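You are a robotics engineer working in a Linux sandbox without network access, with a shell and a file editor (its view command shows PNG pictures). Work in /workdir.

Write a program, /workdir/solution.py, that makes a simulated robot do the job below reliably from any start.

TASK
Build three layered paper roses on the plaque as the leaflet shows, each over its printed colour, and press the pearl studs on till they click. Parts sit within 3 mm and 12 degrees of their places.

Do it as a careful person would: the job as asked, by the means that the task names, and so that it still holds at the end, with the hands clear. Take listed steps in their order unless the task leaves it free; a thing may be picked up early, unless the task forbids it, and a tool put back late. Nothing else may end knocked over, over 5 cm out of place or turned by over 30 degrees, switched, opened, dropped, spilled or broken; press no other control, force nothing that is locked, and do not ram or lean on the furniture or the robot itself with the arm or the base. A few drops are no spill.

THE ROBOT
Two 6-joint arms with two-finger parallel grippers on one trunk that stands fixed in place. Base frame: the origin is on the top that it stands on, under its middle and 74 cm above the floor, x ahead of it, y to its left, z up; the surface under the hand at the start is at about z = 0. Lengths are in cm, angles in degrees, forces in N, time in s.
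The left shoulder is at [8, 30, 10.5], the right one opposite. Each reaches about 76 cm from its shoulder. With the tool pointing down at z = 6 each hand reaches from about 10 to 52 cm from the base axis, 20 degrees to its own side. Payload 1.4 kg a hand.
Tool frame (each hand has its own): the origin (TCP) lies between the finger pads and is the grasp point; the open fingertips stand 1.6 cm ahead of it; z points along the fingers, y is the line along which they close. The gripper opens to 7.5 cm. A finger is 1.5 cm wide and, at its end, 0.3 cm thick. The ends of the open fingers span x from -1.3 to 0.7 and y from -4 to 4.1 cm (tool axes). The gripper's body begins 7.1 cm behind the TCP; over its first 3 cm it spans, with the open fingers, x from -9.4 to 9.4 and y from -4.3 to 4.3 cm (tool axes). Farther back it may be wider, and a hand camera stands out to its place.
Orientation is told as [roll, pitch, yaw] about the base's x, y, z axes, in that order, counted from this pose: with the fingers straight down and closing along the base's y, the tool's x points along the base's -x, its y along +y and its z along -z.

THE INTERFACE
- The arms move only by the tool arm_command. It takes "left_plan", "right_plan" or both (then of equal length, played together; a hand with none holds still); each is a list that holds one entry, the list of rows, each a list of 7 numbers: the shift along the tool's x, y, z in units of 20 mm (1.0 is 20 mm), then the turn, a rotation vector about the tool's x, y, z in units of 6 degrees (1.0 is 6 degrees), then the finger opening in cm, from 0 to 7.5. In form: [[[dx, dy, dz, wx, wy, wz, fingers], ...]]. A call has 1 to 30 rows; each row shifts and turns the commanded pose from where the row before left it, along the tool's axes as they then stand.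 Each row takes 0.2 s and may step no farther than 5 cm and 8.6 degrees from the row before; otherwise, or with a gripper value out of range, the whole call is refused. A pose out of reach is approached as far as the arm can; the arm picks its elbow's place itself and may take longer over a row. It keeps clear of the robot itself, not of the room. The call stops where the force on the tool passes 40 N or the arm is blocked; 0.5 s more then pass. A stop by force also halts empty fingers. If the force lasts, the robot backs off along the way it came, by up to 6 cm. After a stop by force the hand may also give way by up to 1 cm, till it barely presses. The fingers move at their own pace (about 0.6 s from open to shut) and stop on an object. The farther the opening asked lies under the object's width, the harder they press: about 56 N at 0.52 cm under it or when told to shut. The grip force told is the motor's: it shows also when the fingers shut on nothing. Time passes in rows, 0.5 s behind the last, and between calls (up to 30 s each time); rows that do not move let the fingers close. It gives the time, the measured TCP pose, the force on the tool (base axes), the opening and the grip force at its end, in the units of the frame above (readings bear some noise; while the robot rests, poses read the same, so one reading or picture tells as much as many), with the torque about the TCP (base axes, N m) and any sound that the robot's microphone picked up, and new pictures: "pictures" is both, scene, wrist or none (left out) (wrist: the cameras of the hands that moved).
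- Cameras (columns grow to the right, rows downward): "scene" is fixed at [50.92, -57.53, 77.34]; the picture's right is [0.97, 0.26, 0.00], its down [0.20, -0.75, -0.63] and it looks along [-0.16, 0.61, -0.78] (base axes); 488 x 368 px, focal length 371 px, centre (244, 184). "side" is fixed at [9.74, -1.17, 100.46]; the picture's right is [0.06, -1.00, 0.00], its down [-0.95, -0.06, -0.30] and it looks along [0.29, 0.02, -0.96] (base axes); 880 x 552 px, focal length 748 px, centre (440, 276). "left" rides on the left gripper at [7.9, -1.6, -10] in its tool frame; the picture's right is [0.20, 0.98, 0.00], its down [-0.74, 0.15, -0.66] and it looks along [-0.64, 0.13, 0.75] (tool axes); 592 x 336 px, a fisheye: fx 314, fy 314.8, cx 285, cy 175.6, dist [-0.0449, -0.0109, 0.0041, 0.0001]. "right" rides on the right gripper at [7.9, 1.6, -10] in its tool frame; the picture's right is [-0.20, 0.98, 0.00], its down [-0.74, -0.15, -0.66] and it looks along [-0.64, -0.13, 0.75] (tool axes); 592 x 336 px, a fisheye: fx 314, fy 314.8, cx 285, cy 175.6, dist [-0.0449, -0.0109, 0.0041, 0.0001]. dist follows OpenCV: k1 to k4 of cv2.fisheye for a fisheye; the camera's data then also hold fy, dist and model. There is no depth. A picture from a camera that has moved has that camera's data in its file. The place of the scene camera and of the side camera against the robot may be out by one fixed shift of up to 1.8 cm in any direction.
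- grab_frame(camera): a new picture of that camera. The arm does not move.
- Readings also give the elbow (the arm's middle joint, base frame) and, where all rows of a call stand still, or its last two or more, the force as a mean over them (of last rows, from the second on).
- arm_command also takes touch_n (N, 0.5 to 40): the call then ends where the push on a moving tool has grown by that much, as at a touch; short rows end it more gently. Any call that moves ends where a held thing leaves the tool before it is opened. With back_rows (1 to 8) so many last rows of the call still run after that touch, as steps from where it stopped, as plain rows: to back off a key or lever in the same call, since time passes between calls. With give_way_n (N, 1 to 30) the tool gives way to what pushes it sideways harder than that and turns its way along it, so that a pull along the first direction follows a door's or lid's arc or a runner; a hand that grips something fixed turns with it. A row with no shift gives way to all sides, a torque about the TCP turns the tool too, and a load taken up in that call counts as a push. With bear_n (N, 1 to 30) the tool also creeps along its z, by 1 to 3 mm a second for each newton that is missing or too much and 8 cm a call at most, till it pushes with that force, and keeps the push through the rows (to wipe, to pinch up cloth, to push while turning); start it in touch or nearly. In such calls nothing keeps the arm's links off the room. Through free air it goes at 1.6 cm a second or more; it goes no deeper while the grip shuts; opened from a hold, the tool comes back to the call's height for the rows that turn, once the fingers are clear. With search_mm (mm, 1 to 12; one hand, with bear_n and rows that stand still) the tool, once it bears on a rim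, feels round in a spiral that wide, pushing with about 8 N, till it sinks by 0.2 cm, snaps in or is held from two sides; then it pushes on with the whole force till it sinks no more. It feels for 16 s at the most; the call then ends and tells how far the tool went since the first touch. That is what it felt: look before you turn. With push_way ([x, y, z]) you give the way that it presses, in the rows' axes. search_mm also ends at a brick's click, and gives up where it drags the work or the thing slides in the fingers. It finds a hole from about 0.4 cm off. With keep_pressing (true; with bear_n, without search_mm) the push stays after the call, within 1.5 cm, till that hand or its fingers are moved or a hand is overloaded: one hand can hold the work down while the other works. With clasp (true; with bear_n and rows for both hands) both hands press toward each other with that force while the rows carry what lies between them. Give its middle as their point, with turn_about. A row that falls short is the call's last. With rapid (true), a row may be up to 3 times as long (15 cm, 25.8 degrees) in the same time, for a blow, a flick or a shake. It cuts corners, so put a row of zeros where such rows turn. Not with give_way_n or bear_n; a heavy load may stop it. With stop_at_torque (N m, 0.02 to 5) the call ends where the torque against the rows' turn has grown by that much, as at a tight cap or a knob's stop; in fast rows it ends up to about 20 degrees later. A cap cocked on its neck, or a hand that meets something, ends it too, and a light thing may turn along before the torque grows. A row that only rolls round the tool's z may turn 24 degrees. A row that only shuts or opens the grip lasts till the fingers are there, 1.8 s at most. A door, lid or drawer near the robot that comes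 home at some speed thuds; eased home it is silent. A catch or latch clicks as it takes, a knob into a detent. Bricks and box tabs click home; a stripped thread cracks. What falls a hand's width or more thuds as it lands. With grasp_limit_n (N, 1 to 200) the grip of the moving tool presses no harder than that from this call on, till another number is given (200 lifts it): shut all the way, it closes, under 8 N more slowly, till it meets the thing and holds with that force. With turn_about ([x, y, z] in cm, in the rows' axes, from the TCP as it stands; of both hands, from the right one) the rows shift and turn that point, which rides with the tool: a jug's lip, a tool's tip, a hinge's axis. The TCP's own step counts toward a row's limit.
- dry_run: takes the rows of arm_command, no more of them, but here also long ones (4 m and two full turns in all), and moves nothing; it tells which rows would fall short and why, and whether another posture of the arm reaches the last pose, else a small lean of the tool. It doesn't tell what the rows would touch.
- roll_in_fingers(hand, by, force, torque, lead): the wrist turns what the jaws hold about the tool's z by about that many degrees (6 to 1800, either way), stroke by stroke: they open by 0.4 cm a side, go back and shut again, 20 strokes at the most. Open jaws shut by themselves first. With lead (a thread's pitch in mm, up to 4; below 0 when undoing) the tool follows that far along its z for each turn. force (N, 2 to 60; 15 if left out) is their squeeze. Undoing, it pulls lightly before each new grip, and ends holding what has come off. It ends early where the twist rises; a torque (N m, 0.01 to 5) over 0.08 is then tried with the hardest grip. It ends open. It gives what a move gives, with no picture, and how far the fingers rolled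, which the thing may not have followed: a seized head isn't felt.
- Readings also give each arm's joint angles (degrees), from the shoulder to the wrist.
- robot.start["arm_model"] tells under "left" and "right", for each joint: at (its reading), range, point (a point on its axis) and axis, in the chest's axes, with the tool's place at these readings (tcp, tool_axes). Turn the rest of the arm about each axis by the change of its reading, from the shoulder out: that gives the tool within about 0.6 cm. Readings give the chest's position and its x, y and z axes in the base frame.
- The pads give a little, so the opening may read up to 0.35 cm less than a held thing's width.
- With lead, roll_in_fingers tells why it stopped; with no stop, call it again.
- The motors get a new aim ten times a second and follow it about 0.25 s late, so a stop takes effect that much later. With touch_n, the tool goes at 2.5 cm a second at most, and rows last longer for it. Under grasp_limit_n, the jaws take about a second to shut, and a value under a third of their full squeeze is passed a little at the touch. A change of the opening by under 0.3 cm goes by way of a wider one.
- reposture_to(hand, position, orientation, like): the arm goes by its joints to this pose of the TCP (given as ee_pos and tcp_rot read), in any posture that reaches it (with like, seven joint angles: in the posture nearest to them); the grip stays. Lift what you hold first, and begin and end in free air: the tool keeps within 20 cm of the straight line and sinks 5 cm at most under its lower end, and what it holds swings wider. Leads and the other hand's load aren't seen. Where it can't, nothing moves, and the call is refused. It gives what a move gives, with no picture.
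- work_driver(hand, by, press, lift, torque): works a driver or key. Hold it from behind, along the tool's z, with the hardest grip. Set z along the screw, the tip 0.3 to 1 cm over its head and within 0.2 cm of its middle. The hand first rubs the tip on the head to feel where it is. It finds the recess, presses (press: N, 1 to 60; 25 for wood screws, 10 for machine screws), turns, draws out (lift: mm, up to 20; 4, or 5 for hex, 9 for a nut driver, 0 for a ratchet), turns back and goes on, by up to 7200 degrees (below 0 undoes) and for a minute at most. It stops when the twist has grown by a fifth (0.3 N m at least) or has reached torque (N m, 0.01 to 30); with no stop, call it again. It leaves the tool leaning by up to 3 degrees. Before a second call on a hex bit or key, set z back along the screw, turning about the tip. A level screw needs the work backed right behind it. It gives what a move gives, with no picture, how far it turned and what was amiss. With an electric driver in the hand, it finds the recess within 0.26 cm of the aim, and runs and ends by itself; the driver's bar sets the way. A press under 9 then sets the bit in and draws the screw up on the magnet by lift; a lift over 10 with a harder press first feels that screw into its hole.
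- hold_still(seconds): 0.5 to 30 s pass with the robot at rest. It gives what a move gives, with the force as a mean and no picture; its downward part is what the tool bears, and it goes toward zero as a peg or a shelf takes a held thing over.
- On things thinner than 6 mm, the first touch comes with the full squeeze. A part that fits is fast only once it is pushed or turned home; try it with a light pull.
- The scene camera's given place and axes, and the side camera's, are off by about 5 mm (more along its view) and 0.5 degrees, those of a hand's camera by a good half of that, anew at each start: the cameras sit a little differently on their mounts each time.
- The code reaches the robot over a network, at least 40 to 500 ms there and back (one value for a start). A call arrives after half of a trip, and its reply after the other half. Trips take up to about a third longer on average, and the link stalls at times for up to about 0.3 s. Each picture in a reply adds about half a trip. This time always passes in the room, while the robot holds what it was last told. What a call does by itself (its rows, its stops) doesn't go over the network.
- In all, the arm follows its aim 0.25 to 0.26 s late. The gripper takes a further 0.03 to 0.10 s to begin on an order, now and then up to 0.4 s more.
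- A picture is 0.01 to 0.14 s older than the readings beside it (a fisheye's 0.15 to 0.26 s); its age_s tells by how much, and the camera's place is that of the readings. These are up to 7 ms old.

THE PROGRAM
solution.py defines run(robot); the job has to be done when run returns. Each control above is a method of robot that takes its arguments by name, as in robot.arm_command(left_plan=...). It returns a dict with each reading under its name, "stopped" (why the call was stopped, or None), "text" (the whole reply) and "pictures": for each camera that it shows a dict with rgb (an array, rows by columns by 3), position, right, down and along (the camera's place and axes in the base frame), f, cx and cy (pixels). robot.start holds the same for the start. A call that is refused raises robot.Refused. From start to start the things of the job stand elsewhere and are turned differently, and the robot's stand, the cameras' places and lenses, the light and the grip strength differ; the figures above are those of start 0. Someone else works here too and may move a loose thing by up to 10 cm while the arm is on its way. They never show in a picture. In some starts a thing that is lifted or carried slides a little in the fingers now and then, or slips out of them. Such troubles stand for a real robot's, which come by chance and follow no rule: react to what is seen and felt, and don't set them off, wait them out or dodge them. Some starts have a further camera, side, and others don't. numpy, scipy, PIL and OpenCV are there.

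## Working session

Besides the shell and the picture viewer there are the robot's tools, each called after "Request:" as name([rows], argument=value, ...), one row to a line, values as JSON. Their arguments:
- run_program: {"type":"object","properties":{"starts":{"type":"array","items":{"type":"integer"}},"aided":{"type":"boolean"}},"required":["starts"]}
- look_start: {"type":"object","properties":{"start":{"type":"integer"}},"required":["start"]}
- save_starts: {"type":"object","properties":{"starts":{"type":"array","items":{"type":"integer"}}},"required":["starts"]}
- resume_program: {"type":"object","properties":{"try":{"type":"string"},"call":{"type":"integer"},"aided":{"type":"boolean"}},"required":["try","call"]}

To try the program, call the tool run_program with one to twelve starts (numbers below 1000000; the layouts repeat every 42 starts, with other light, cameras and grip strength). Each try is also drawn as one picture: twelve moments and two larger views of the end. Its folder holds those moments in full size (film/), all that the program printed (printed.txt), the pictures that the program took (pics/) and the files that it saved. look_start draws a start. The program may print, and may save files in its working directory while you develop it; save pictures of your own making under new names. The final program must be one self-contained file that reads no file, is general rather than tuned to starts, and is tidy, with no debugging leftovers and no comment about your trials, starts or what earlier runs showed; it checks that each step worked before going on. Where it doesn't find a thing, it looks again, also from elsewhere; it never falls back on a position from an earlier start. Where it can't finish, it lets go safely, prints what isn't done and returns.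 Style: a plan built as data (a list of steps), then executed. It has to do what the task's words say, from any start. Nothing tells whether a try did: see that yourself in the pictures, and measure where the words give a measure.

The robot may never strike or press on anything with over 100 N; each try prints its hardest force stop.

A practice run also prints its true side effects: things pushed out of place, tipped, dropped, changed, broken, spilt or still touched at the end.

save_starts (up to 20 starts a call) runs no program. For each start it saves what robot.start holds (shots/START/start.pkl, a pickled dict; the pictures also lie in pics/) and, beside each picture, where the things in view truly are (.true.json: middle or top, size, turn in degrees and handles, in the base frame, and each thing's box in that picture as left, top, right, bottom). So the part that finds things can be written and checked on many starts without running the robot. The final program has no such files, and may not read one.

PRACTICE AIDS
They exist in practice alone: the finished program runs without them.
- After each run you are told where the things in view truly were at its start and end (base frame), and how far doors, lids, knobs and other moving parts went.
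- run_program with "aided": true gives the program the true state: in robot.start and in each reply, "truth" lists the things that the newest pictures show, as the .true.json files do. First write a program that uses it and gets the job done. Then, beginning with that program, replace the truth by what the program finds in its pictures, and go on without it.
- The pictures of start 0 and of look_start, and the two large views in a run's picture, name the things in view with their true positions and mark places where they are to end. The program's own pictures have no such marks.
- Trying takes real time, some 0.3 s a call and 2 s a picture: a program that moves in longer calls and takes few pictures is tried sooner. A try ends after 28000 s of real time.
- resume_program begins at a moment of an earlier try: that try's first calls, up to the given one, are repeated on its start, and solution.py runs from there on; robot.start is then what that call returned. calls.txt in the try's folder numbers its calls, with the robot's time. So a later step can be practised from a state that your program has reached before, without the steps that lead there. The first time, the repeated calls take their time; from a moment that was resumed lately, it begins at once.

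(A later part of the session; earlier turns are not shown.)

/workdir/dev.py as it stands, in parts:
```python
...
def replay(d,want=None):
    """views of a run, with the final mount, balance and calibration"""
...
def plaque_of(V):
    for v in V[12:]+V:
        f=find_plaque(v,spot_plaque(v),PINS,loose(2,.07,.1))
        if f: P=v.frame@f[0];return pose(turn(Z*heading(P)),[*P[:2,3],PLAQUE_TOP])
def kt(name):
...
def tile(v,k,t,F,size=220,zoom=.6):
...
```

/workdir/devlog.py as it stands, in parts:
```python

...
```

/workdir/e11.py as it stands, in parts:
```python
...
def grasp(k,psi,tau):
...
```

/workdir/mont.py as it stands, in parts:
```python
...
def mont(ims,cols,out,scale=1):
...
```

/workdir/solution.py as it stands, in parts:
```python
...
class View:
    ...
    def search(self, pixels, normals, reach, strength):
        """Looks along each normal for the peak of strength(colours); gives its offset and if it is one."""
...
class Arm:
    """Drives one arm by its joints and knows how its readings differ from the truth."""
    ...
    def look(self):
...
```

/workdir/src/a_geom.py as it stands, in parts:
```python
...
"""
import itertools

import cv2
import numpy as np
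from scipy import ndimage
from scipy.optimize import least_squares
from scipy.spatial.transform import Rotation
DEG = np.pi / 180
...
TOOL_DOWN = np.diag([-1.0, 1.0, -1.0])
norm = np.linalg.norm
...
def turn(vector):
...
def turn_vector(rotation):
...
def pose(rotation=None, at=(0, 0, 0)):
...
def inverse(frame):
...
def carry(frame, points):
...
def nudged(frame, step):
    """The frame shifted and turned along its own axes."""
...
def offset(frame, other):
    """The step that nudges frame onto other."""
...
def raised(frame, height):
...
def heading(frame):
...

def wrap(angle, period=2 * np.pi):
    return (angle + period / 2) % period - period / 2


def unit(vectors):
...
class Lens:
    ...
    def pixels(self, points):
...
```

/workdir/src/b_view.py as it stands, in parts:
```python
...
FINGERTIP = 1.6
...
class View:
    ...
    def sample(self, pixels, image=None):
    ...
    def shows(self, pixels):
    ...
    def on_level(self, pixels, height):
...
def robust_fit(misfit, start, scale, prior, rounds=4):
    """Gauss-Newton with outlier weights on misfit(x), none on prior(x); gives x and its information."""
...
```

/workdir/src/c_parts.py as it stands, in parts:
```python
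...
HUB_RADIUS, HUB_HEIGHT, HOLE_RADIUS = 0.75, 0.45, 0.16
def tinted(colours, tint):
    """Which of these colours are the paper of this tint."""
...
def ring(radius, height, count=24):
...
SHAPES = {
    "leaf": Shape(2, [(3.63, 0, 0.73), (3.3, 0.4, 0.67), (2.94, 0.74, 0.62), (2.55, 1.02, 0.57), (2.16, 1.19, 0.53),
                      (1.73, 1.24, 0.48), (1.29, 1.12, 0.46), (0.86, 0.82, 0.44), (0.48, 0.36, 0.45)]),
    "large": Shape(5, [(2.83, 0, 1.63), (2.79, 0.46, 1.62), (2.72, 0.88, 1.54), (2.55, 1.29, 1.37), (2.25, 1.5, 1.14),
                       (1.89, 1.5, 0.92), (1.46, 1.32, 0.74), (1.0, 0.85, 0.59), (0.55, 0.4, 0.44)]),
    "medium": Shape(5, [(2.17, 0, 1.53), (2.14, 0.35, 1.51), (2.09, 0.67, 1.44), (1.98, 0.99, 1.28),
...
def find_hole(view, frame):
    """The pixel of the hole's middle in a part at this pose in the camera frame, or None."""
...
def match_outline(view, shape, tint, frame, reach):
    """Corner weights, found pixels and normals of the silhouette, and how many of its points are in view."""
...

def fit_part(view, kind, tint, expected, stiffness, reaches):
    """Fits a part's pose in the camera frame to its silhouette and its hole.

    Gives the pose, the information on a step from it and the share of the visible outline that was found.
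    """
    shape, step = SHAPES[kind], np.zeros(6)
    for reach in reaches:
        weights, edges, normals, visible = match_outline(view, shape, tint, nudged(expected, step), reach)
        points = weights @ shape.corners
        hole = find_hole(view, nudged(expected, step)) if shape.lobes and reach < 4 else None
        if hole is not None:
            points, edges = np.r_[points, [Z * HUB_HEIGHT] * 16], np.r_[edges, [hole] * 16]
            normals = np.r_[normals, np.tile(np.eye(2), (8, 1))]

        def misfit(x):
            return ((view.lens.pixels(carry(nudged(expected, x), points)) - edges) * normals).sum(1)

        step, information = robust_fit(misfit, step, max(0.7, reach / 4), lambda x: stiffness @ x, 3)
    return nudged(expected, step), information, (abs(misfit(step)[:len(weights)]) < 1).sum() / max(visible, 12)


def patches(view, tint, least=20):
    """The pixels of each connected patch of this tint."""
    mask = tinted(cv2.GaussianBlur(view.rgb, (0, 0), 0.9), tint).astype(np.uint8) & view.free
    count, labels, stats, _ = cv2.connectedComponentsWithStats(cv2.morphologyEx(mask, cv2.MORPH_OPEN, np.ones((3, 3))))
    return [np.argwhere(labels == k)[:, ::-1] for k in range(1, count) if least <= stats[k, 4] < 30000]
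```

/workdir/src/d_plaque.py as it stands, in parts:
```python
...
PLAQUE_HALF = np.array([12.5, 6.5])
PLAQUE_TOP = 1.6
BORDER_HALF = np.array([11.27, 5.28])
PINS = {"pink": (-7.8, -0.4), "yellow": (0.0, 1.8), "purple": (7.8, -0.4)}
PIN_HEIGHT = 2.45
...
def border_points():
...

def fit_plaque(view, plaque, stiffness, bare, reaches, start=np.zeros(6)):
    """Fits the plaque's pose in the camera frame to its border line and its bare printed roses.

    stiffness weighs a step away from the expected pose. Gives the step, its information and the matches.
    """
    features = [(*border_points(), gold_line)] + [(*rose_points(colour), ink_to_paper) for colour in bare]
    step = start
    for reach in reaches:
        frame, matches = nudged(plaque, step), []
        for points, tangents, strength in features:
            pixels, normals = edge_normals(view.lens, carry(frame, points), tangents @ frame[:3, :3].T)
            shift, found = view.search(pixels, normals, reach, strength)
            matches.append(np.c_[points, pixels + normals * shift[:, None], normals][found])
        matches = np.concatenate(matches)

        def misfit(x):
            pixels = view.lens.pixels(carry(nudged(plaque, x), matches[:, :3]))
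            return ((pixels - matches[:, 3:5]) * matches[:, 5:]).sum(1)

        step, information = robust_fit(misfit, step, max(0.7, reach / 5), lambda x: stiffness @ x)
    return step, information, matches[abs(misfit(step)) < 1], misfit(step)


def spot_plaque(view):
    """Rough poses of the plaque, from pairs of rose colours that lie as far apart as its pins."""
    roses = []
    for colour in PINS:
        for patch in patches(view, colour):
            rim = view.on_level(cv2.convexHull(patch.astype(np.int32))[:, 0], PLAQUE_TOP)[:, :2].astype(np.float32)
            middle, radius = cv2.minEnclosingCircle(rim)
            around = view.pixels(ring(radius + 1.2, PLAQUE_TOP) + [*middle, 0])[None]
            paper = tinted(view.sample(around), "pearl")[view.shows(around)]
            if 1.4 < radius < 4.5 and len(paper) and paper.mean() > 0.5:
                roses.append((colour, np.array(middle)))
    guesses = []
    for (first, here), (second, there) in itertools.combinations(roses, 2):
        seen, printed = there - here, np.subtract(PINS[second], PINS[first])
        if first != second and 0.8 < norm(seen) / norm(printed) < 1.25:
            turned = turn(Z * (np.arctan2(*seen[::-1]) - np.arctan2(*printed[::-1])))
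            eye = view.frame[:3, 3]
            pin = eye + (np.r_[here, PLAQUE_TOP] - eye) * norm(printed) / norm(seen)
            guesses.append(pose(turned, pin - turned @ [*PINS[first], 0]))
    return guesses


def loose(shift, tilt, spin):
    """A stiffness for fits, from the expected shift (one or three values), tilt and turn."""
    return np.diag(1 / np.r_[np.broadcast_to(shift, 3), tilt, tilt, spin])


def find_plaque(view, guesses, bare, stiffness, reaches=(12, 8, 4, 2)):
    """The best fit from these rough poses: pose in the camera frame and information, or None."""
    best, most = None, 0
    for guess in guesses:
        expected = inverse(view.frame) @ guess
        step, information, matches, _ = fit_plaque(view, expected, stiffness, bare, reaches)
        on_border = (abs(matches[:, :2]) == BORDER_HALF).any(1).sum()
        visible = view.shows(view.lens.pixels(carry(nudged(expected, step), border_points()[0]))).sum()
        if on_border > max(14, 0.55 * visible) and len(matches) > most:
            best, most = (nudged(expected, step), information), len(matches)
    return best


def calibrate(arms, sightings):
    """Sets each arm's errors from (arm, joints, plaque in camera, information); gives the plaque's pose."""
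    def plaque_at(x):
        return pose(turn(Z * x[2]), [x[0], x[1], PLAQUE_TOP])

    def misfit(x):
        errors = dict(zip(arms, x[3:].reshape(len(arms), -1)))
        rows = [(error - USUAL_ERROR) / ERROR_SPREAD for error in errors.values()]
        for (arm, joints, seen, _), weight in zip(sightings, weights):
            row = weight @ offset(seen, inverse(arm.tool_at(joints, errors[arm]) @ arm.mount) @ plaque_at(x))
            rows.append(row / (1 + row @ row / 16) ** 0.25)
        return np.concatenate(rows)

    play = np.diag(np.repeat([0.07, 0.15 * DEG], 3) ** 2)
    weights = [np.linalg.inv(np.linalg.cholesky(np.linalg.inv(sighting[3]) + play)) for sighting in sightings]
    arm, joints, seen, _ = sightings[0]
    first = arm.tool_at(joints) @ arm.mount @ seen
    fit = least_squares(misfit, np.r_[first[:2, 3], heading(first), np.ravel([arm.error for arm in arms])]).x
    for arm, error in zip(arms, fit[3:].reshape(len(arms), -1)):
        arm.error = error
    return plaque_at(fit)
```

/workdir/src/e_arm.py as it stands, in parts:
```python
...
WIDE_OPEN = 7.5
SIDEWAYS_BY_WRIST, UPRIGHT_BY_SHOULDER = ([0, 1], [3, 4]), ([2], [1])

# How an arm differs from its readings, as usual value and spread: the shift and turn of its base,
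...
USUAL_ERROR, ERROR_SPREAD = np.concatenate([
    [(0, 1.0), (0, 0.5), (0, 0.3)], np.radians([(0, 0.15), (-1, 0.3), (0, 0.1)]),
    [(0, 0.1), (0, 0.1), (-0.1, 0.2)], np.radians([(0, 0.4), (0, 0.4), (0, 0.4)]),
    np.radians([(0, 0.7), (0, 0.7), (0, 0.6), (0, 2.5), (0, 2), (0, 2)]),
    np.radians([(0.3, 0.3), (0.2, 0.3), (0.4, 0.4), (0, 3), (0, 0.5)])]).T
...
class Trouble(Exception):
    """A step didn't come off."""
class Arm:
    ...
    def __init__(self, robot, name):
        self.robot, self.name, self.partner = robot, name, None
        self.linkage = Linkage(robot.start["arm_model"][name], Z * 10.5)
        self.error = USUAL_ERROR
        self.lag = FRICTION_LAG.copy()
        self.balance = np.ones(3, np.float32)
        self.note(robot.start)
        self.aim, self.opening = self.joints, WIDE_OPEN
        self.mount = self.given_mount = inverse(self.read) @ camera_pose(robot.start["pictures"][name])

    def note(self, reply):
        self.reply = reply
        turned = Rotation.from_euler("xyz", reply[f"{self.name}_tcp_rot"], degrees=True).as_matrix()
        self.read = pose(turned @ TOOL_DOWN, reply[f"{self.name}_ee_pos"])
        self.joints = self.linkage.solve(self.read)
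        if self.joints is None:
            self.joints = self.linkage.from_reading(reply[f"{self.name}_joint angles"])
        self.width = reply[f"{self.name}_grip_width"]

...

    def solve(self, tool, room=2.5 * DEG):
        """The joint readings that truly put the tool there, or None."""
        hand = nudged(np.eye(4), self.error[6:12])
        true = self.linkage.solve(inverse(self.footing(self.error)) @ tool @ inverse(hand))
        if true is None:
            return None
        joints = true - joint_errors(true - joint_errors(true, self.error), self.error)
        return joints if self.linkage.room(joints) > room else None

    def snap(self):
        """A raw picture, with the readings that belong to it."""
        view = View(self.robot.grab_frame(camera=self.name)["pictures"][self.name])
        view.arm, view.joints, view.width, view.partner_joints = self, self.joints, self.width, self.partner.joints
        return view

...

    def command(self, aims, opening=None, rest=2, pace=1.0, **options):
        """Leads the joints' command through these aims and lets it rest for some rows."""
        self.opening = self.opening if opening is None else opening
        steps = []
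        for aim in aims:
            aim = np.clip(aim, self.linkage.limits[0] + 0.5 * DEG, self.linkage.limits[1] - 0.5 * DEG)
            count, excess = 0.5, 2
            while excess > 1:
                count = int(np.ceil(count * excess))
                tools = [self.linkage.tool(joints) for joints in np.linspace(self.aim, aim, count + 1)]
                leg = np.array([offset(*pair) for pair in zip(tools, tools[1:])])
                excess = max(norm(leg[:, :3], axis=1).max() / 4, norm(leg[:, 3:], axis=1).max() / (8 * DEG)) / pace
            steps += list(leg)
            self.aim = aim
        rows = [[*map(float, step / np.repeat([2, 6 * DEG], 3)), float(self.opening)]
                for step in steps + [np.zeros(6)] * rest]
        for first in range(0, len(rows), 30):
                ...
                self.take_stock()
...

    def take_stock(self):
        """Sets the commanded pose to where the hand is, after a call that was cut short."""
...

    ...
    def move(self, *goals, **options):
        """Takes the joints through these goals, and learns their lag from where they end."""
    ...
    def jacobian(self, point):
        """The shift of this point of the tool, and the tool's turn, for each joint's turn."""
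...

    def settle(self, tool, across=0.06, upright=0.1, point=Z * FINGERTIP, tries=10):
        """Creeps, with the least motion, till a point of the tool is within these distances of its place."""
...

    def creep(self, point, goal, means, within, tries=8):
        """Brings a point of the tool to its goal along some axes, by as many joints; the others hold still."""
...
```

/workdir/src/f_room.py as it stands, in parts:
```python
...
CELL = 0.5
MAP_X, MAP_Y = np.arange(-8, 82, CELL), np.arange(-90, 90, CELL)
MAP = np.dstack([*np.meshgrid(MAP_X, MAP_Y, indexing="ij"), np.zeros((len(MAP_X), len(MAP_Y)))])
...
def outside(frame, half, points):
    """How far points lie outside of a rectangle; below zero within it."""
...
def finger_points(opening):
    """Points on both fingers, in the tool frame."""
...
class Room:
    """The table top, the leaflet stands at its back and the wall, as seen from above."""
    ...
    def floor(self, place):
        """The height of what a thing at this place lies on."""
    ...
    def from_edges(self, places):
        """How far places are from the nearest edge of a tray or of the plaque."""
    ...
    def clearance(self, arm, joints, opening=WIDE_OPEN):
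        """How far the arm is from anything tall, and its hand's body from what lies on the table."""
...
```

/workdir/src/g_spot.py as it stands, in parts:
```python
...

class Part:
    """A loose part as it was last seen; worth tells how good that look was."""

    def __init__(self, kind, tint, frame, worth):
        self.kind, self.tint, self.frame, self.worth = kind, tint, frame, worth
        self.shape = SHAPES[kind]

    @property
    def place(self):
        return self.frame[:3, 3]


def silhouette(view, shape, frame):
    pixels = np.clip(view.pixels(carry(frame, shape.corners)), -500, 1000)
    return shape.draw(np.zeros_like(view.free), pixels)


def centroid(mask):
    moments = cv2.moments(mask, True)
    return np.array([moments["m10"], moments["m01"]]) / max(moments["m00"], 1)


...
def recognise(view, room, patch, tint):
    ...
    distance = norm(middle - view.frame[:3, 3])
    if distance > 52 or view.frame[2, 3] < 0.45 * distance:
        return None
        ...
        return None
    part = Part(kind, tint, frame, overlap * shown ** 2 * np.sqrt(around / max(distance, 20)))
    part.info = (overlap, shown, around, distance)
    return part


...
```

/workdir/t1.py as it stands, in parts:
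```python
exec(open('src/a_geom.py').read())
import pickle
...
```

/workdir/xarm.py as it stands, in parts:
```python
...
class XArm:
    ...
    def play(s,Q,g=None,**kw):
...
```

```bash
cd /workdir && python - <<'E'
s=open('src/c_parts.py').read()
a=s.index("def fit_part(");b=s.index("def patches(")
s=s[:a]+'''def fit_part(view, kind, tint, expected, spread, reaches):
    """Fits a part's pose in the camera frame to its silhouette and its hole.

    spread is the covariance of a step from the expected pose. A seventh unknown lets the silhouette swell, as
    blur makes it. Gives the pose, its new spread and the share of the visible outline that was found.
    """
    shape, step = SHAPES[kind], np.zeros(7)
    stiffness = np.linalg.inv(np.linalg.cholesky(block_diag(spread, 0.5 ** 2)))
    for reach in reaches:
        weights, edges, normals, visible = match_outline(view, shape, tint, nudged(expected, step), reach)
        points = weights @ shape.corners
        hole = find_hole(view, nudged(expected, step)) if shape.lobes and reach < 4 else None
        if hole is not None:
            points, edges = np.r_[points, [Z * HUB_HEIGHT] * 16], np.r_[edges, [hole] * 16]
            normals = np.r_[normals, np.tile(np.eye(2), (8, 1))]
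        outer = np.arange(len(points)) < len(weights)

        def misfit(x):
            return ((view.lens.pixels(carry(nudged(expected, x), points)) - edges) * normals).sum(1) + x[6] * outer

        step, information = robust_fit(misfit, step, max(0.7, reach / 4), lambda x: stiffness @ x, 3)
    share = (abs(misfit(step)[outer]) < 1).sum() / max(visible, 12)
    return nudged(expected, step), np.linalg.inv(information)[:6, :6], share


'''+s[b:]
open('src/c_parts.py','w').write(s)
s=open('src/a_geom.py').read()
s=s.replace("from scipy.optimize","from scipy.linalg import block_diag\nfrom scipy.optimize").replace("import itertools\n","import itertools\nfrom collections import namedtuple\n")
s=s.replace('''def wrap(''','''def levelled(frame, height):
    return pose(turn(Z * heading(frame)), [*frame[:2, 3], height])


def scatter(shift, tilt, spin):
    """The covariance of a step, from its usual shift (one or three values), tilt and turn."""
    return np.diag(np.r_[np.broadcast_to(shift, 3), tilt, tilt, spin] ** 2)


def wrap(''')
open('src/a_geom.py','w').write(s)

s=open('src/d_plaque.py').read()
a=s.index("def loose(");b=s.index("def calibrate(")
s=s[:a]+'''def find_plaque(view, guesses, bare, spread, reaches):
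    """The best fit from these rough poses: the pose in the camera frame and its spread, or None."""
    best, most = None, 0
    for guess in guesses:
        seen, left, matches = fit_plaque(view, inverse(view.frame) @ guess, spread, bare, reaches)
        on_border = (abs(matches[:, :2]) == BORDER_HALF).any(1).sum()
        visible = view.shows(view.lens.pixels(carry(seen, border_points()[0]))).sum()
        if on_border > max(14, 0.55 * visible) and len(matches) > most:
            best, most = (seen, left), len(matches)
    return best


'''+s[b:]
s=s.replace("def fit_plaque(view, plaque, stiffness, bare, reaches, start=np.zeros(6)):","def fit_plaque(view, plaque, spread, bare, reaches):")
s=s.replace("    stiffness weighs a step away from the expected pose. Gives the step, its information and the matches.","    spread is the covariance of a step from the expected pose. Gives the pose, its new spread and the matches.")
s=s.replace("    step = start\n","    step, stiffness = np.zeros(6), np.linalg.inv(np.linalg.cholesky(spread))\n")
s=s.replace("    return step, information, matches[abs(misfit(step)) < 1], misfit(step)","    return nudged(plaque, step), np.linalg.inv(information), matches[abs(misfit(step)) < 1]")
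s=s.replace("plaque in camera, information)","plaque in camera, spread)").replace("np.linalg.inv(sighting[3]) + play","sighting[3] + play")
a=s.index("def spot_plaque(");b=s.index("def find_plaque(")
s=s[:a]+'''def spot_plaque(view, heights):
    """Rough poses of the plaque, from pairs of roses, printed or this high, that lie as far apart as its pins."""
    roses = []
    for colour in PINS:
        level = PLAQUE_TOP + heights[colour]
        for patch in patches(view, colour):
            rim = view.on_level(cv2.convexHull(patch.astype(np.int32))[:, 0], level)[:, :2].astype(np.float32)
            middle, radius = cv2.minEnclosingCircle(rim)
            around = view.pixels(ring(radius + 1.0, level) + [*middle, 0])[None]
            paper = tinted(view.sample(around), "pearl")[view.shows(around)]
            if 0.9 < radius < 4.5 and len(paper) and paper.mean() > 0.3:
                roses.append((colour, np.array(middle)))
    guesses = []
    for (first, here), (second, there) in itertools.combinations(roses, 2):
        seen, printed = there - here, np.subtract(PINS[second], PINS[first])
        if first != second and 0.8 < norm(seen) / norm(printed) < 1.25:
            turned = turn(Z * (np.arctan2(*seen[::-1]) - np.arctan2(*printed[::-1])))
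            eye = view.frame[:3, 3]
            pin = eye + (np.r_[here, PLAQUE_TOP] - eye) * norm(printed) / norm(seen)
            guesses.append(pose(turned, pin - turned @ [*PINS[first], 0]))
    return guesses


'''+s[b:]
open('src/d_plaque.py','w').write(s)

s=open('src/e_arm.py').read()
a=s.index("    def command(");b=s.index("    def take_stock(")
s=s[:a]+'''    def rows(self, path):
        """The rows of a plan that leads the command along this path of joints."""
        tools = [self.linkage.tool(joints) for joints in path]
        steps = [offset(*pair) / np.repeat([2, 6 * DEG], 3) for pair in zip(tools, tools[1:])]
        return np.c_[np.reshape(steps, (-1, 6)), np.full(len(steps), self.opening)]

    def can_follow(self, goals):
        path = [self.aim, *np.concatenate([np.linspace(*pair, 6)[1:] for pair in zip([self.aim] + goals, goals)])]
        try:
            return "fall short" not in self.robot.dry_run(**{f"{self.name}_plan": [self.rows(path).tolist()]})["text"]
        except self.robot.Refused:
            return False

    def command(self, aims, opening=None, rest=2, **options):
        """Leads the joints' command through these aims and lets it rest for some rows."""
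        self.opening = self.opening if opening is None else min(opening, WIDE_OPEN)
        rows = []
        for aim in aims:
            aim = np.clip(aim, self.linkage.limits[0] + 0.5 * DEG, self.linkage.limits[1] - 0.5 * DEG)
            count, excess = 0.5, 2
            while excess > 1:
                count = int(np.ceil(count * excess))
                leg = self.rows(np.linspace(self.aim, aim, count + 1))
                excess = max(norm(leg[:, :3], axis=1).max() / 2, norm(leg[:, 3:6], axis=1).max() / 1.33)
            rows += leg.tolist()
            self.aim = aim
        rows += [[0.0] * 6 + [float(self.opening)]] * rest
        for first in range(0, len(rows), 30):
            self.note(self.robot.arm_command(**{f"{self.name}_plan": [rows[first:first + 30]]}, **options))
            if self.reply["stopped"] or "out of reach" in self.reply["text"]:
                reason = self.reply["stopped"] or "out of reach"
                self.take_stock()
                raise Trouble(f"the {self.name} arm stopped: {reason}")

    def relax(self):
        """Takes back most of the command's lead, so that no joint creeps on or pushes."""
        self.command([self.joints + np.clip(self.aim - self.joints, -self.lag[0] / 2, self.lag[1] / 2)])

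'''+s[b:]
s=s.replace('''    def snap(self):''','''    def approach(self, tool, most=14 * DEG):
        """Joints that put the fingertips there, with the hand leaning out as little as its reach allows."""
        tip = carry(tool, Z * FINGERTIP)
        axis = np.cross(unit(np.r_[tip[:2] - self.linkage.base, 0]), Z)
        leaning = (pose(turn(axis * angle), tip) @ pose(at=-tip) @ tool for angle in np.arange(0, most, DEG))
        return next((joints for joints in map(self.solve, leaning) if joints is not None), None)

    def snap(self):''')
s=s.replace("    def solve(self, tool, room=2.5 * DEG):","    def solve(self, tool, room=3 * DEG):")
a=s.index("    def settle(");b=s.index("    def creep(")
s=s[:a]+'''    def settle(self, tool, across, upright, point=Z * FINGERTIP, swing=True, tries=8):
        """Creeps, with the least motion, till a point of the tool is within these distances of its place."""
        weights = np.array([1, 1, 0.6, 1.2, 1.2, 1.2])
        for attempt in range(tries + 1):
            miss = np.r_[carry(tool, point) - carry(self.tool, point), turn_vector(tool @ inverse(self.tool))]
            there = norm(miss[:2]) < across and abs(miss[2]) < upright
            if there or attempt == tries:
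                return there
            moving = np.array([swing, 1, 1, 1, 1, 1])
            system = np.r_[self.jacobian(point) * moving * weights[:, None], 4 * np.eye(6)]
            self.move(self.joints + moving * np.linalg.lstsq(system, np.r_[miss * weights, np.zeros(6)], rcond=None)[0])

'''+s[b:]
s=s.replace("SIDEWAYS_BY_WRIST, UPRIGHT_BY_SHOULDER = ([0, 1], [3, 4]), ([2], [1])\n","""
# Axes and the joints that serve them in fine moves. The swing is left out, since it has play.
SIDEWAYS, UPRIGHT, ANY_WAY = ([0, 1], [3, 4]), ([2], [1]), ([0, 1, 2], [1, 3, 4])
""")
s=s.replace("        self.reply = reply\n","        self.reply = reply\n        self.sounds += str(reply.get(\"heard\", \"\"))\n").replace("        self.note(robot.start)\n","        self.sounds = \"\"\n        self.note(robot.start)\n")
open('src/e_arm.py','w').write(s)

s=open('src/g_spot.py').read()
a=s.index("class Part:");b=s.index("def silhouette(")
s=s[:a]+'''class Part:
    """A loose part as it was last seen; worth tells how good that look was."""

    def __init__(self, kind, tint, frame, worth):
        self.kind, self.tint, self.frame, self.worth = kind, tint, frame, worth
        self.shape, self.spread = SHAPES[kind], np.zeros((6, 6))

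    @property
    def place(self):
        return self.frame[:3, 3]

    def refit(self, view, play, reaches=(10, 6, 3, 2)):
        """The part with its pose fitted to this view, having moved by about play; None where it doesn't fit."""
        seen, spread, share = fit_part(view, self.kind, self.tint, inverse(view.frame) @ self.frame,
                                       self.spread + play, reaches)
        fitted = Part(self.kind, self.tint, view.frame @ seen, self.worth)
        fitted.spread = spread
        return fitted if share > 0.5 else None


'''+s[b:]
s=s.replace("distance > 52 or view.frame[2, 3] < 0.45 * distance","distance > 58 or view.frame[2, 3] < 0.3 * distance or norm(middle) < 8")
s=s.replace('''    part = Part(kind, tint, frame, overlap * shown ** 2 * np.sqrt(around / max(distance, 20)))
    part.info = (overlap, shown, around, distance)
    return part
''','''    return Part(kind, tint, frame, overlap * shown ** 2 * np.sqrt(around / max(distance, 20)))
''')
s+='''

def plainly_in(view, part):
    """Whether this view has to show the part, if it is still there."""
    near = norm(part.place - view.frame[:3, 3]) < min(36, 1.5 * view.frame[2, 3])
    return near and view.shows(view.pixels(carry(part.frame, part.shape.corners))).all()


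def merge(known, found):
    """The known parts and those just found; of two sightings of the same part, the better one."""
    for part in found:
        same = [old for old in known if old.tint == part.tint
                and norm(old.place - part.place) < max(old.shape.radius, part.shape.radius, 2)]
        if all(part.worth > 0.9 * old.worth for old in same):
            known = [old for old in known if old not in same] + [part]
    return known
'''
open('src/g_spot.py','w').write(s)
E
cat > src/h_grasp.py <<'E'


# ---------------------------------------------------------------- choosing a grasp

# Where a part is held: the height on it, how far below that the fingertips end, its width there, the opening
# to come with, the force, and the step between the directions from which it can be held.
Grip = namedtuple("Grip", "height depth width opening force step")
GRIPS = {"leaf": Grip(0.25, 0.15, 1.5, 2.9, 10, 180 * DEG), "large": Grip(1.55, 0.65, 5.6, 7.2, 4, 18 * DEG),
         "medium": Grip(1.45, 0.65, 4.3, 5.9, 4, 18 * DEG), "small": Grip(1.15, 0.55, 3.1, 4.6, 4, 18 * DEG),
         "stud": Grip(0.8, 0.28, 1.4, 2.9, 25, 20 * DEG)}
# The hand's tilts and their cost: below zero it reaches farther, but its camera sees flatter.
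TILTS = {0: 0, 10: 0.2, -10: 1, 22: 1.5, -20: 3, -28: 5}
DETOUR = 3  # the cost of setting a part down and taking it anew

Grasp = namedtuple("Grasp", "cost arm part tilt around direct")


def hold(kind, tilt, around):
    """The tool's pose in the frame of a part that it holds."""
    grip = GRIPS[kind]
    turned = turn(Z * around) @ turn(Y * tilt * DEG) @ TOOL_DOWN
    return pose(turned, Z * grip.height) @ pose(at=Z * (grip.depth - FINGERTIP))


def effort(room, arm, tool, opening, spare=4 * DEG):
    """How awkward a pose is for an arm; infinite where it can't or mustn't take it."""
    joints = arm.solve(raised(tool, 0.8), spare)
    if joints is None:
        return np.inf
    free = room.clearance(arm, joints, opening) - 0.5
    if free < 0.5:
        return np.inf
    return max(0, 3 - free) + max(0, -joints[1] / DEG - 10) / 8 + joints[4] ** 2 * 2 + joints[5] ** 2 / 4


def stances(room, arm, kind, frame):
    """The effort of each way (tilt, around) in which an arm can hold a part at this pose."""
    ways = itertools.product(TILTS, np.arange(0, 6.28, GRIPS[kind].step))
    efforts = {way: effort(room, arm, frame @ hold(kind, *way), GRIPS[kind].opening) for way in ways}
    return {way: cost for way, cost in efforts.items() if cost < np.inf}


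def finger_room(tool, grip, things, floor):
    """How far the fingers stay from the tops of these things and, roughly, from the floor."""
    fingers = carry(tool, np.r_[finger_points(grip.opening), finger_points(grip.width)])
    apart = fingers[fingers[:, 2] < 5, None] - things
    apart[..., 2] = np.maximum(apart[..., 2], 0)
    return min(norm(apart, axis=2).min(initial=1), fingers[:, 2].min() - floor + 0.8)


def grasps(room, arms, part, others, at_pin):
    """All ways to pick a part up. at_pin holds each arm's stances over the pin; a direct grasp serves there too."""
    things = np.concatenate([room.edges()] + [carry(other.frame, other.shape.corners) for other in others])
    things = things[norm(things - part.place, axis=1) < 9]
    anew = DETOUR + min((cost + TILTS[way[0]] for ways in at_pin.values() for way, cost in ways.items()), default=np.inf)
    leaning = part.kind == "stud" and room.from_edges(part.place) < 1.3
    period = part.shape.period if part.shape.lobes else GRIPS[part.kind].step
    found = []
    for arm in arms:
        for (tilt, around), cost in stances(room, arm, part.kind, part.frame).items():
            tool = part.frame @ hold(part.kind, tilt, around)
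            cost += TILTS[tilt] / 2 + 25 * max(0, 0.8 - finger_room(tool, GRIPS[part.kind], things, room.floor(part.place))) ** 2
            onward = TILTS[tilt] + min((there for way, there in at_pin[arm].items() if not leaning and way[0] == tilt
                                        and abs(wrap(way[1] - around, period)) < DEG), default=np.inf)
            found.append(Grasp(cost + min(onward, anew), arm, part, tilt, around, onward <= anew))
    return [grasp for grasp in found if grasp.cost < np.inf]


def free_spots(room, parts, arms):
    """Places to set a part down on, those handiest for these arms first."""
    spots = MAP[::4, ::4].reshape(-1, 3)
    open_ground = ndimage.distance_transform_edt(room.top & ~room.cluttered)[::4, ::4].ravel() * CELL
    free = [open_ground, room.from_edges(spots), outside(room.plaque, PLAQUE_HALF, spots)]
    free += [norm(spots - part.place, axis=1) - part.shape.radius for part in parts]
    free = np.min(free, axis=0)
    cost = np.max([abs(norm(spots[:, :2] - arm.linkage.base, axis=1) - 31) for arm in arms], axis=0)
    cost = np.maximum(cost, 5) - 3 * np.minimum(free, 6)
    return [spots[k] + Z * room.floor(spots[k]) for k in np.argsort(cost) if free[k] > 3.8][:40]
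E
cat > t11.py <<'E'
from dev import *
from truth import things
np.set_printoptions(precision=1)
A,V,LOG=replay('runs/013_start21',lambda n:0);A=list(A.values())
for a in A: a.error=USUAL_ERROR
room=Room.__new__(Room);room.foot=55;room.wall=74;room.beside_stand=np.full(len(MAP_Y),30.);room.posts=[(np.zeros(2),4.5)]+[(a.linkage.base,4.5) for a in A];room.trays=[];room.cluttered=np.zeros(MAP.shape[:2],bool)
n=0;rel=0;t0=time.time()
for i in range(int(sys.argv[1]),40,2):
    TH=things(i);pl=[t for t in TH if 'plaque' in t['name']][0];P=room.plaque=pose(turn(Z*pl['yaw']*DEG),[*pl['centre'][:2],PLAQUE_TOP]);out=[]
    cols=itertools.cycle(PINS)
    for t in sorted(TH,key=lambda t:t['name']):
        k,c=kt(t['name'])
        if not k: continue
        col=c if c in PINS else next(cols);part=Part(k,c,pose(turn(Z*t['yaw']*DEG),[*t['centre'][:2],0]),1)
        seat=P@pose(turn(Z*DEG*{'pink':55,'yellow':10,'purple':-55}[col]),[*PINS[col],PIN_HEIGHT]);G=grasps(room,A,part,[],{a:stances(room,a,k,seat) for a in A});n+=1
        if not G: out.append('NONE %s %s'%(k,t['centre']));continue
        g=min(G,key=lambda g:g.cost);rel+=not g.direct
        if g.cost>5 or (g.direct and g.tilt<0): out.append('%s%s t%d c%.0f'%(k[:2],'' if g.direct else '*',g.tilt,g.cost))
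    print(i,[int(min(norm(carry(P,[*p,0])[:2]-a.linkage.base) for a in A)) for p in PINS.values()],', '.join(out))
print(n,rel,time.time()-t0)
E
sed -i 's/f=find_plaque(v,spot_plaque(v),PINS,loose(2,.07,.1))/f=find_plaque(v,spot_plaque(v,dict.fromkeys(PINS,0)),PINS,scatter(2,.07,.1),(12,8,4,2))/' dev.py
export OMP_NUM_THREADS=1 OPENBLAS_NUM_THREADS=1; python t11.py 0 > tmp/a.txt & python t11.py 1 > tmp/b.txt; wait; cat tmp/a.txt tmp/b.txt; grep -h -A0 "hand would\|would " runs/002*/printed.txt | cut -c1-200 | head -3; grep -h "'text'" runs/002*/printed.txt | grep -v "would fall" | cut -c1-200 | head -3
```

```text
0 [29, 36, 44] me t-10 c2, le t-10 c2
2 [41, 40, 34] 
4 [31, 31, 28] le t-10 c2
6 [33, 39, 39] NONE small [8.8, -0.7, 0.6]
8 [34, 40, 41] le t-10 c2, sm t-10 c2
10 [32, 29, 31] le t-10 c2
12 [20, 25, 29] NONE leaf [58.7, 52.0, 0.4]
14 [37, 35, 30] 
16 [36, 40, 44] le t-10 c2, le t-10 c2
18 [30, 34, 36] st* t-28 c6
20 [37, 33, 27] le t-10 c2
22 [39, 40, 34] 
24 [37, 30, 25] le t-10 c2
26 [41, 40, 34] la t-10 c2, le t-10 c2
28 [38, 35, 30] sm* t-28 c6
30 [45, 40, 33] st* t-28 c6
32 [25, 33, 41] le t-10 c2
34 [32, 23, 17] 
36 [26, 33, 41] NONE small [13.1, -25.5, 0.6]
38 [38, 39, 33] la* t-28 c6, le t-10 c2
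298 30 61.08909249305725
1 [26, 32, 30] NONE leaf [15.4, 31.1, 0.4]
3 [40, 41, 34] le t-20 c5, st* t-28 c6
5 [38, 39, 33] 
7 [24, 28, 36] le t-10 c2
9 [29, 31, 30] la* t-28 c6, NONE leaf [14.0, 34.8, 0.4]
11 [44, 37, 33] 
13 [36, 34, 30] 
15 [40, 37, 32] le t-10 c2, le t-10 c2, NONE leaf [9.4, -1.1, 0.4]
17 [33, 39, 40] 
19 [29, 31, 31] NONE large [61.7, 57.2, 0.8], me* t-28 c6
21 [31, 27, 21] le t-10 c2
23 [29, 35, 37] 
25 [37, 35, 29] le t-10 c2
27 [33, 39, 40] 
29 [35, 42, 35] le t-10 c2
31 [32, 37, 38] 
33 [37, 31, 23] le* t-28 c7
35 [20, 26, 31] la* t-28 c6, NONE leaf [13.1, 36.9, 0.4], le t-10 c2, st* t-28 c6
37 [39, 40, 34] le* t-20 c8, le t-10 c2
39 [32, 38, 41] le t-10 c2
299 20 64.0795247554779grep: runs/002*/printed.txt: No such file or directory
grep: runs/002*/printed.txt: No such file or directory
```

```bash
cd /workdir && cat > e13.py <<'E'
import re
def run(robot):
    a=Arm(robot,'left');b=Arm(robot,'right');a.partner=b;b.partner=a
    b.move(np.radians([0,5,70,85,0,0]),np.radians([-65,0,80,85,0,0]))
    a.move(np.radians([0,5,90,80,0,0]),opening=0);R={}
    for pitch in (0,15,30,45,60):
      for roll in (-25,0,25):
        for spin in (0,30,60,90,112):
            Rm=turn(Y*pitch*DEG)@turn(X*roll*DEG)@turn(Z*spin*DEG)@TOOL_DOWN
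            Q=[a.linkage.solve(pose(Rm,[6+r,30,1])@pose(at=-Z*1.6)) for r in range(22,3,-1)]
            path=[a.aim,*np.linspace(a.aim,Q[0],6)[1:-1],*Q]
            t=robot._r.dry_run(left_plan=[a.rows(path).tolist()])['text'];m=re.search(r'\(row (\d+): (\w+ \w+)',t)
            R[pitch,roll,spin]=(t,path)
            print('%2d%s'%(22-(int(m[1])-5),m[2][-1]) if m else t[:60],end=' ')
        print('|',end=' ')
      print(pitch)
    _pk.dump(R,open('dry.pkl','wb'))
    for q in ([-60,20,90,40,40,-60],[-50,35,75,30,30,-30]):
        a.move(np.radians(q),opening=7.5);a.look()
E
cat src/*.py e13.py devlog.py > solution.py
```

```text
(no output)
```

Request:
run_program(starts=[36], aided=true)

```text
start 36: the program ran to its end; ended at 16 s after 81 calls; force stops 0; side effects: none; picture: runs/018_start36/film.png
truly, at the start (base frame, cm): rose plaque middle [29.4, 5.6, 2.0], turned -25.0 degrees; paper leaf pair middle [28.9, 25.9, 0.8], turned 43.0 degrees; large pink petal layer middle [15.7, 28.9, 1.3], turned -179.0 degrees; medium pink petal layer middle [30.4, -34.1, 0.8], turned 159.0 degrees; small pink petal layer middle [13.1, -25.5, 0.6], turned -169.0 degrees; paper leaf pair middle [58.7, 33.2, 0.4], turned 2.0 degrees; large yellow petal layer middle [36.5, 37.9, 1.2], turned -87.0 degrees; medium yellow petal layer middle [44.0, -18.0, 1.2], turned -52.0 degrees; small yellow petal layer middle [19.9, -12.4, 1.1], turned -88.0 degrees; paper leaf pair middle [38.2, 26.5, 0.8], turned 3.0 degrees; large purple petal layer middle [18.6, 37.6, 1.3], turned -160.0 degrees; medium purple petal layer middle [35.9, -26.3, 1.2], turned -129.0 degrees; small purple petal layer middle [30.9, -19.3, 1.0], turned 130.0 degrees; pearl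 stud middle [18.9, -22.6, 1.1], turned 35.0 degrees; pearl stud middle [42.9, -8.7, 0.7], turned 38.0 degrees; pearl stud middle [34.9, -14.5, 1.1], turned -51.0 degrees
truly, at the end (base frame, cm): rose plaque middle [29.4, 5.6, 2.0], turned -25.0 degrees; paper leaf pair middle [28.9, 25.9, 0.8], turned 43.0 degrees; large pink petal layer middle [15.7, 28.9, 1.3], turned -179.0 degrees; medium pink petal layer middle [30.4, -34.1, 0.8], turned 159.0 degrees; small pink petal layer middle [13.1, -25.5, 0.6], turned -169.0 degrees; paper leaf pair middle [58.7, 33.2, 0.4], turned 2.0 degrees; large yellow petal layer middle [36.5, 37.9, 1.2], turned -87.0 degrees; medium yellow petal layer middle [44.0, -18.0, 1.2], turned -52.0 degrees; small yellow petal layer middle [19.9, -12.4, 1.1], turned -88.0 degrees; paper leaf pair middle [38.2, 26.5, 0.8], turned 3.0 degrees; large purple petal layer middle [18.6, 37.6, 1.3], turned -160.0 degrees; medium purple petal layer middle [35.9, -26.3, 1.2], turned -129.0 degrees; small purple petal layer middle [30.9, -19.3, 1.0], turned 130.0 degrees; pearl stud middle [18.9, -22.6, 1.1], turned 35.0 degrees; pearl stud middle [42.9, -8.7, 0.7], turned 38.0 degrees; pearl stud middle [34.9, -14.5, 1.1], turned -51.0 degrees
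15m 13m  7m  9m  9m | 15m  8m 10m 10m 11m | 11m  8m 10m 10m 226 | 0
12m  9m  5m  7m  7m | 12m  5m  7m  8m  8m |  4m  5m  7m  7m 226 | 15
 9m  6m every row is in reach  5m  5m |  9m every row is in reach  4m  5m  6m | every row is in reach every row is in reach  4m  5m 216 | 30
234 234 234 234 234 | 234 234 234 234 234 | 234 234 244 244 244 | 45
254 254 254 254 254 | 254 254 254 254 254 | 254 254 254 254 254 | 60
cpu 1 pics 2
```

```bash
cd /workdir && rm -f tmp/m.png; python -c "
from dev import *
F=sorted(glob.glob('runs/018*/pics/*.png'));print(F)
S=cv2.imread('shots/36/pics/000_scene.png')
mont([cv2.imread(f) for f in F[-2:]]+[S],3,'tmp/m.png')"
```

```text
['runs/018_start36/pics/000_left.png', 'runs/018_start36/pics/000_right.png', 'runs/018_start36/pics/000_scene.png', 'runs/018_start36/pics/000_side.png', 'runs/018_start36/pics/081_left.png', 'runs/018_start36/pics/083_left.png']
```

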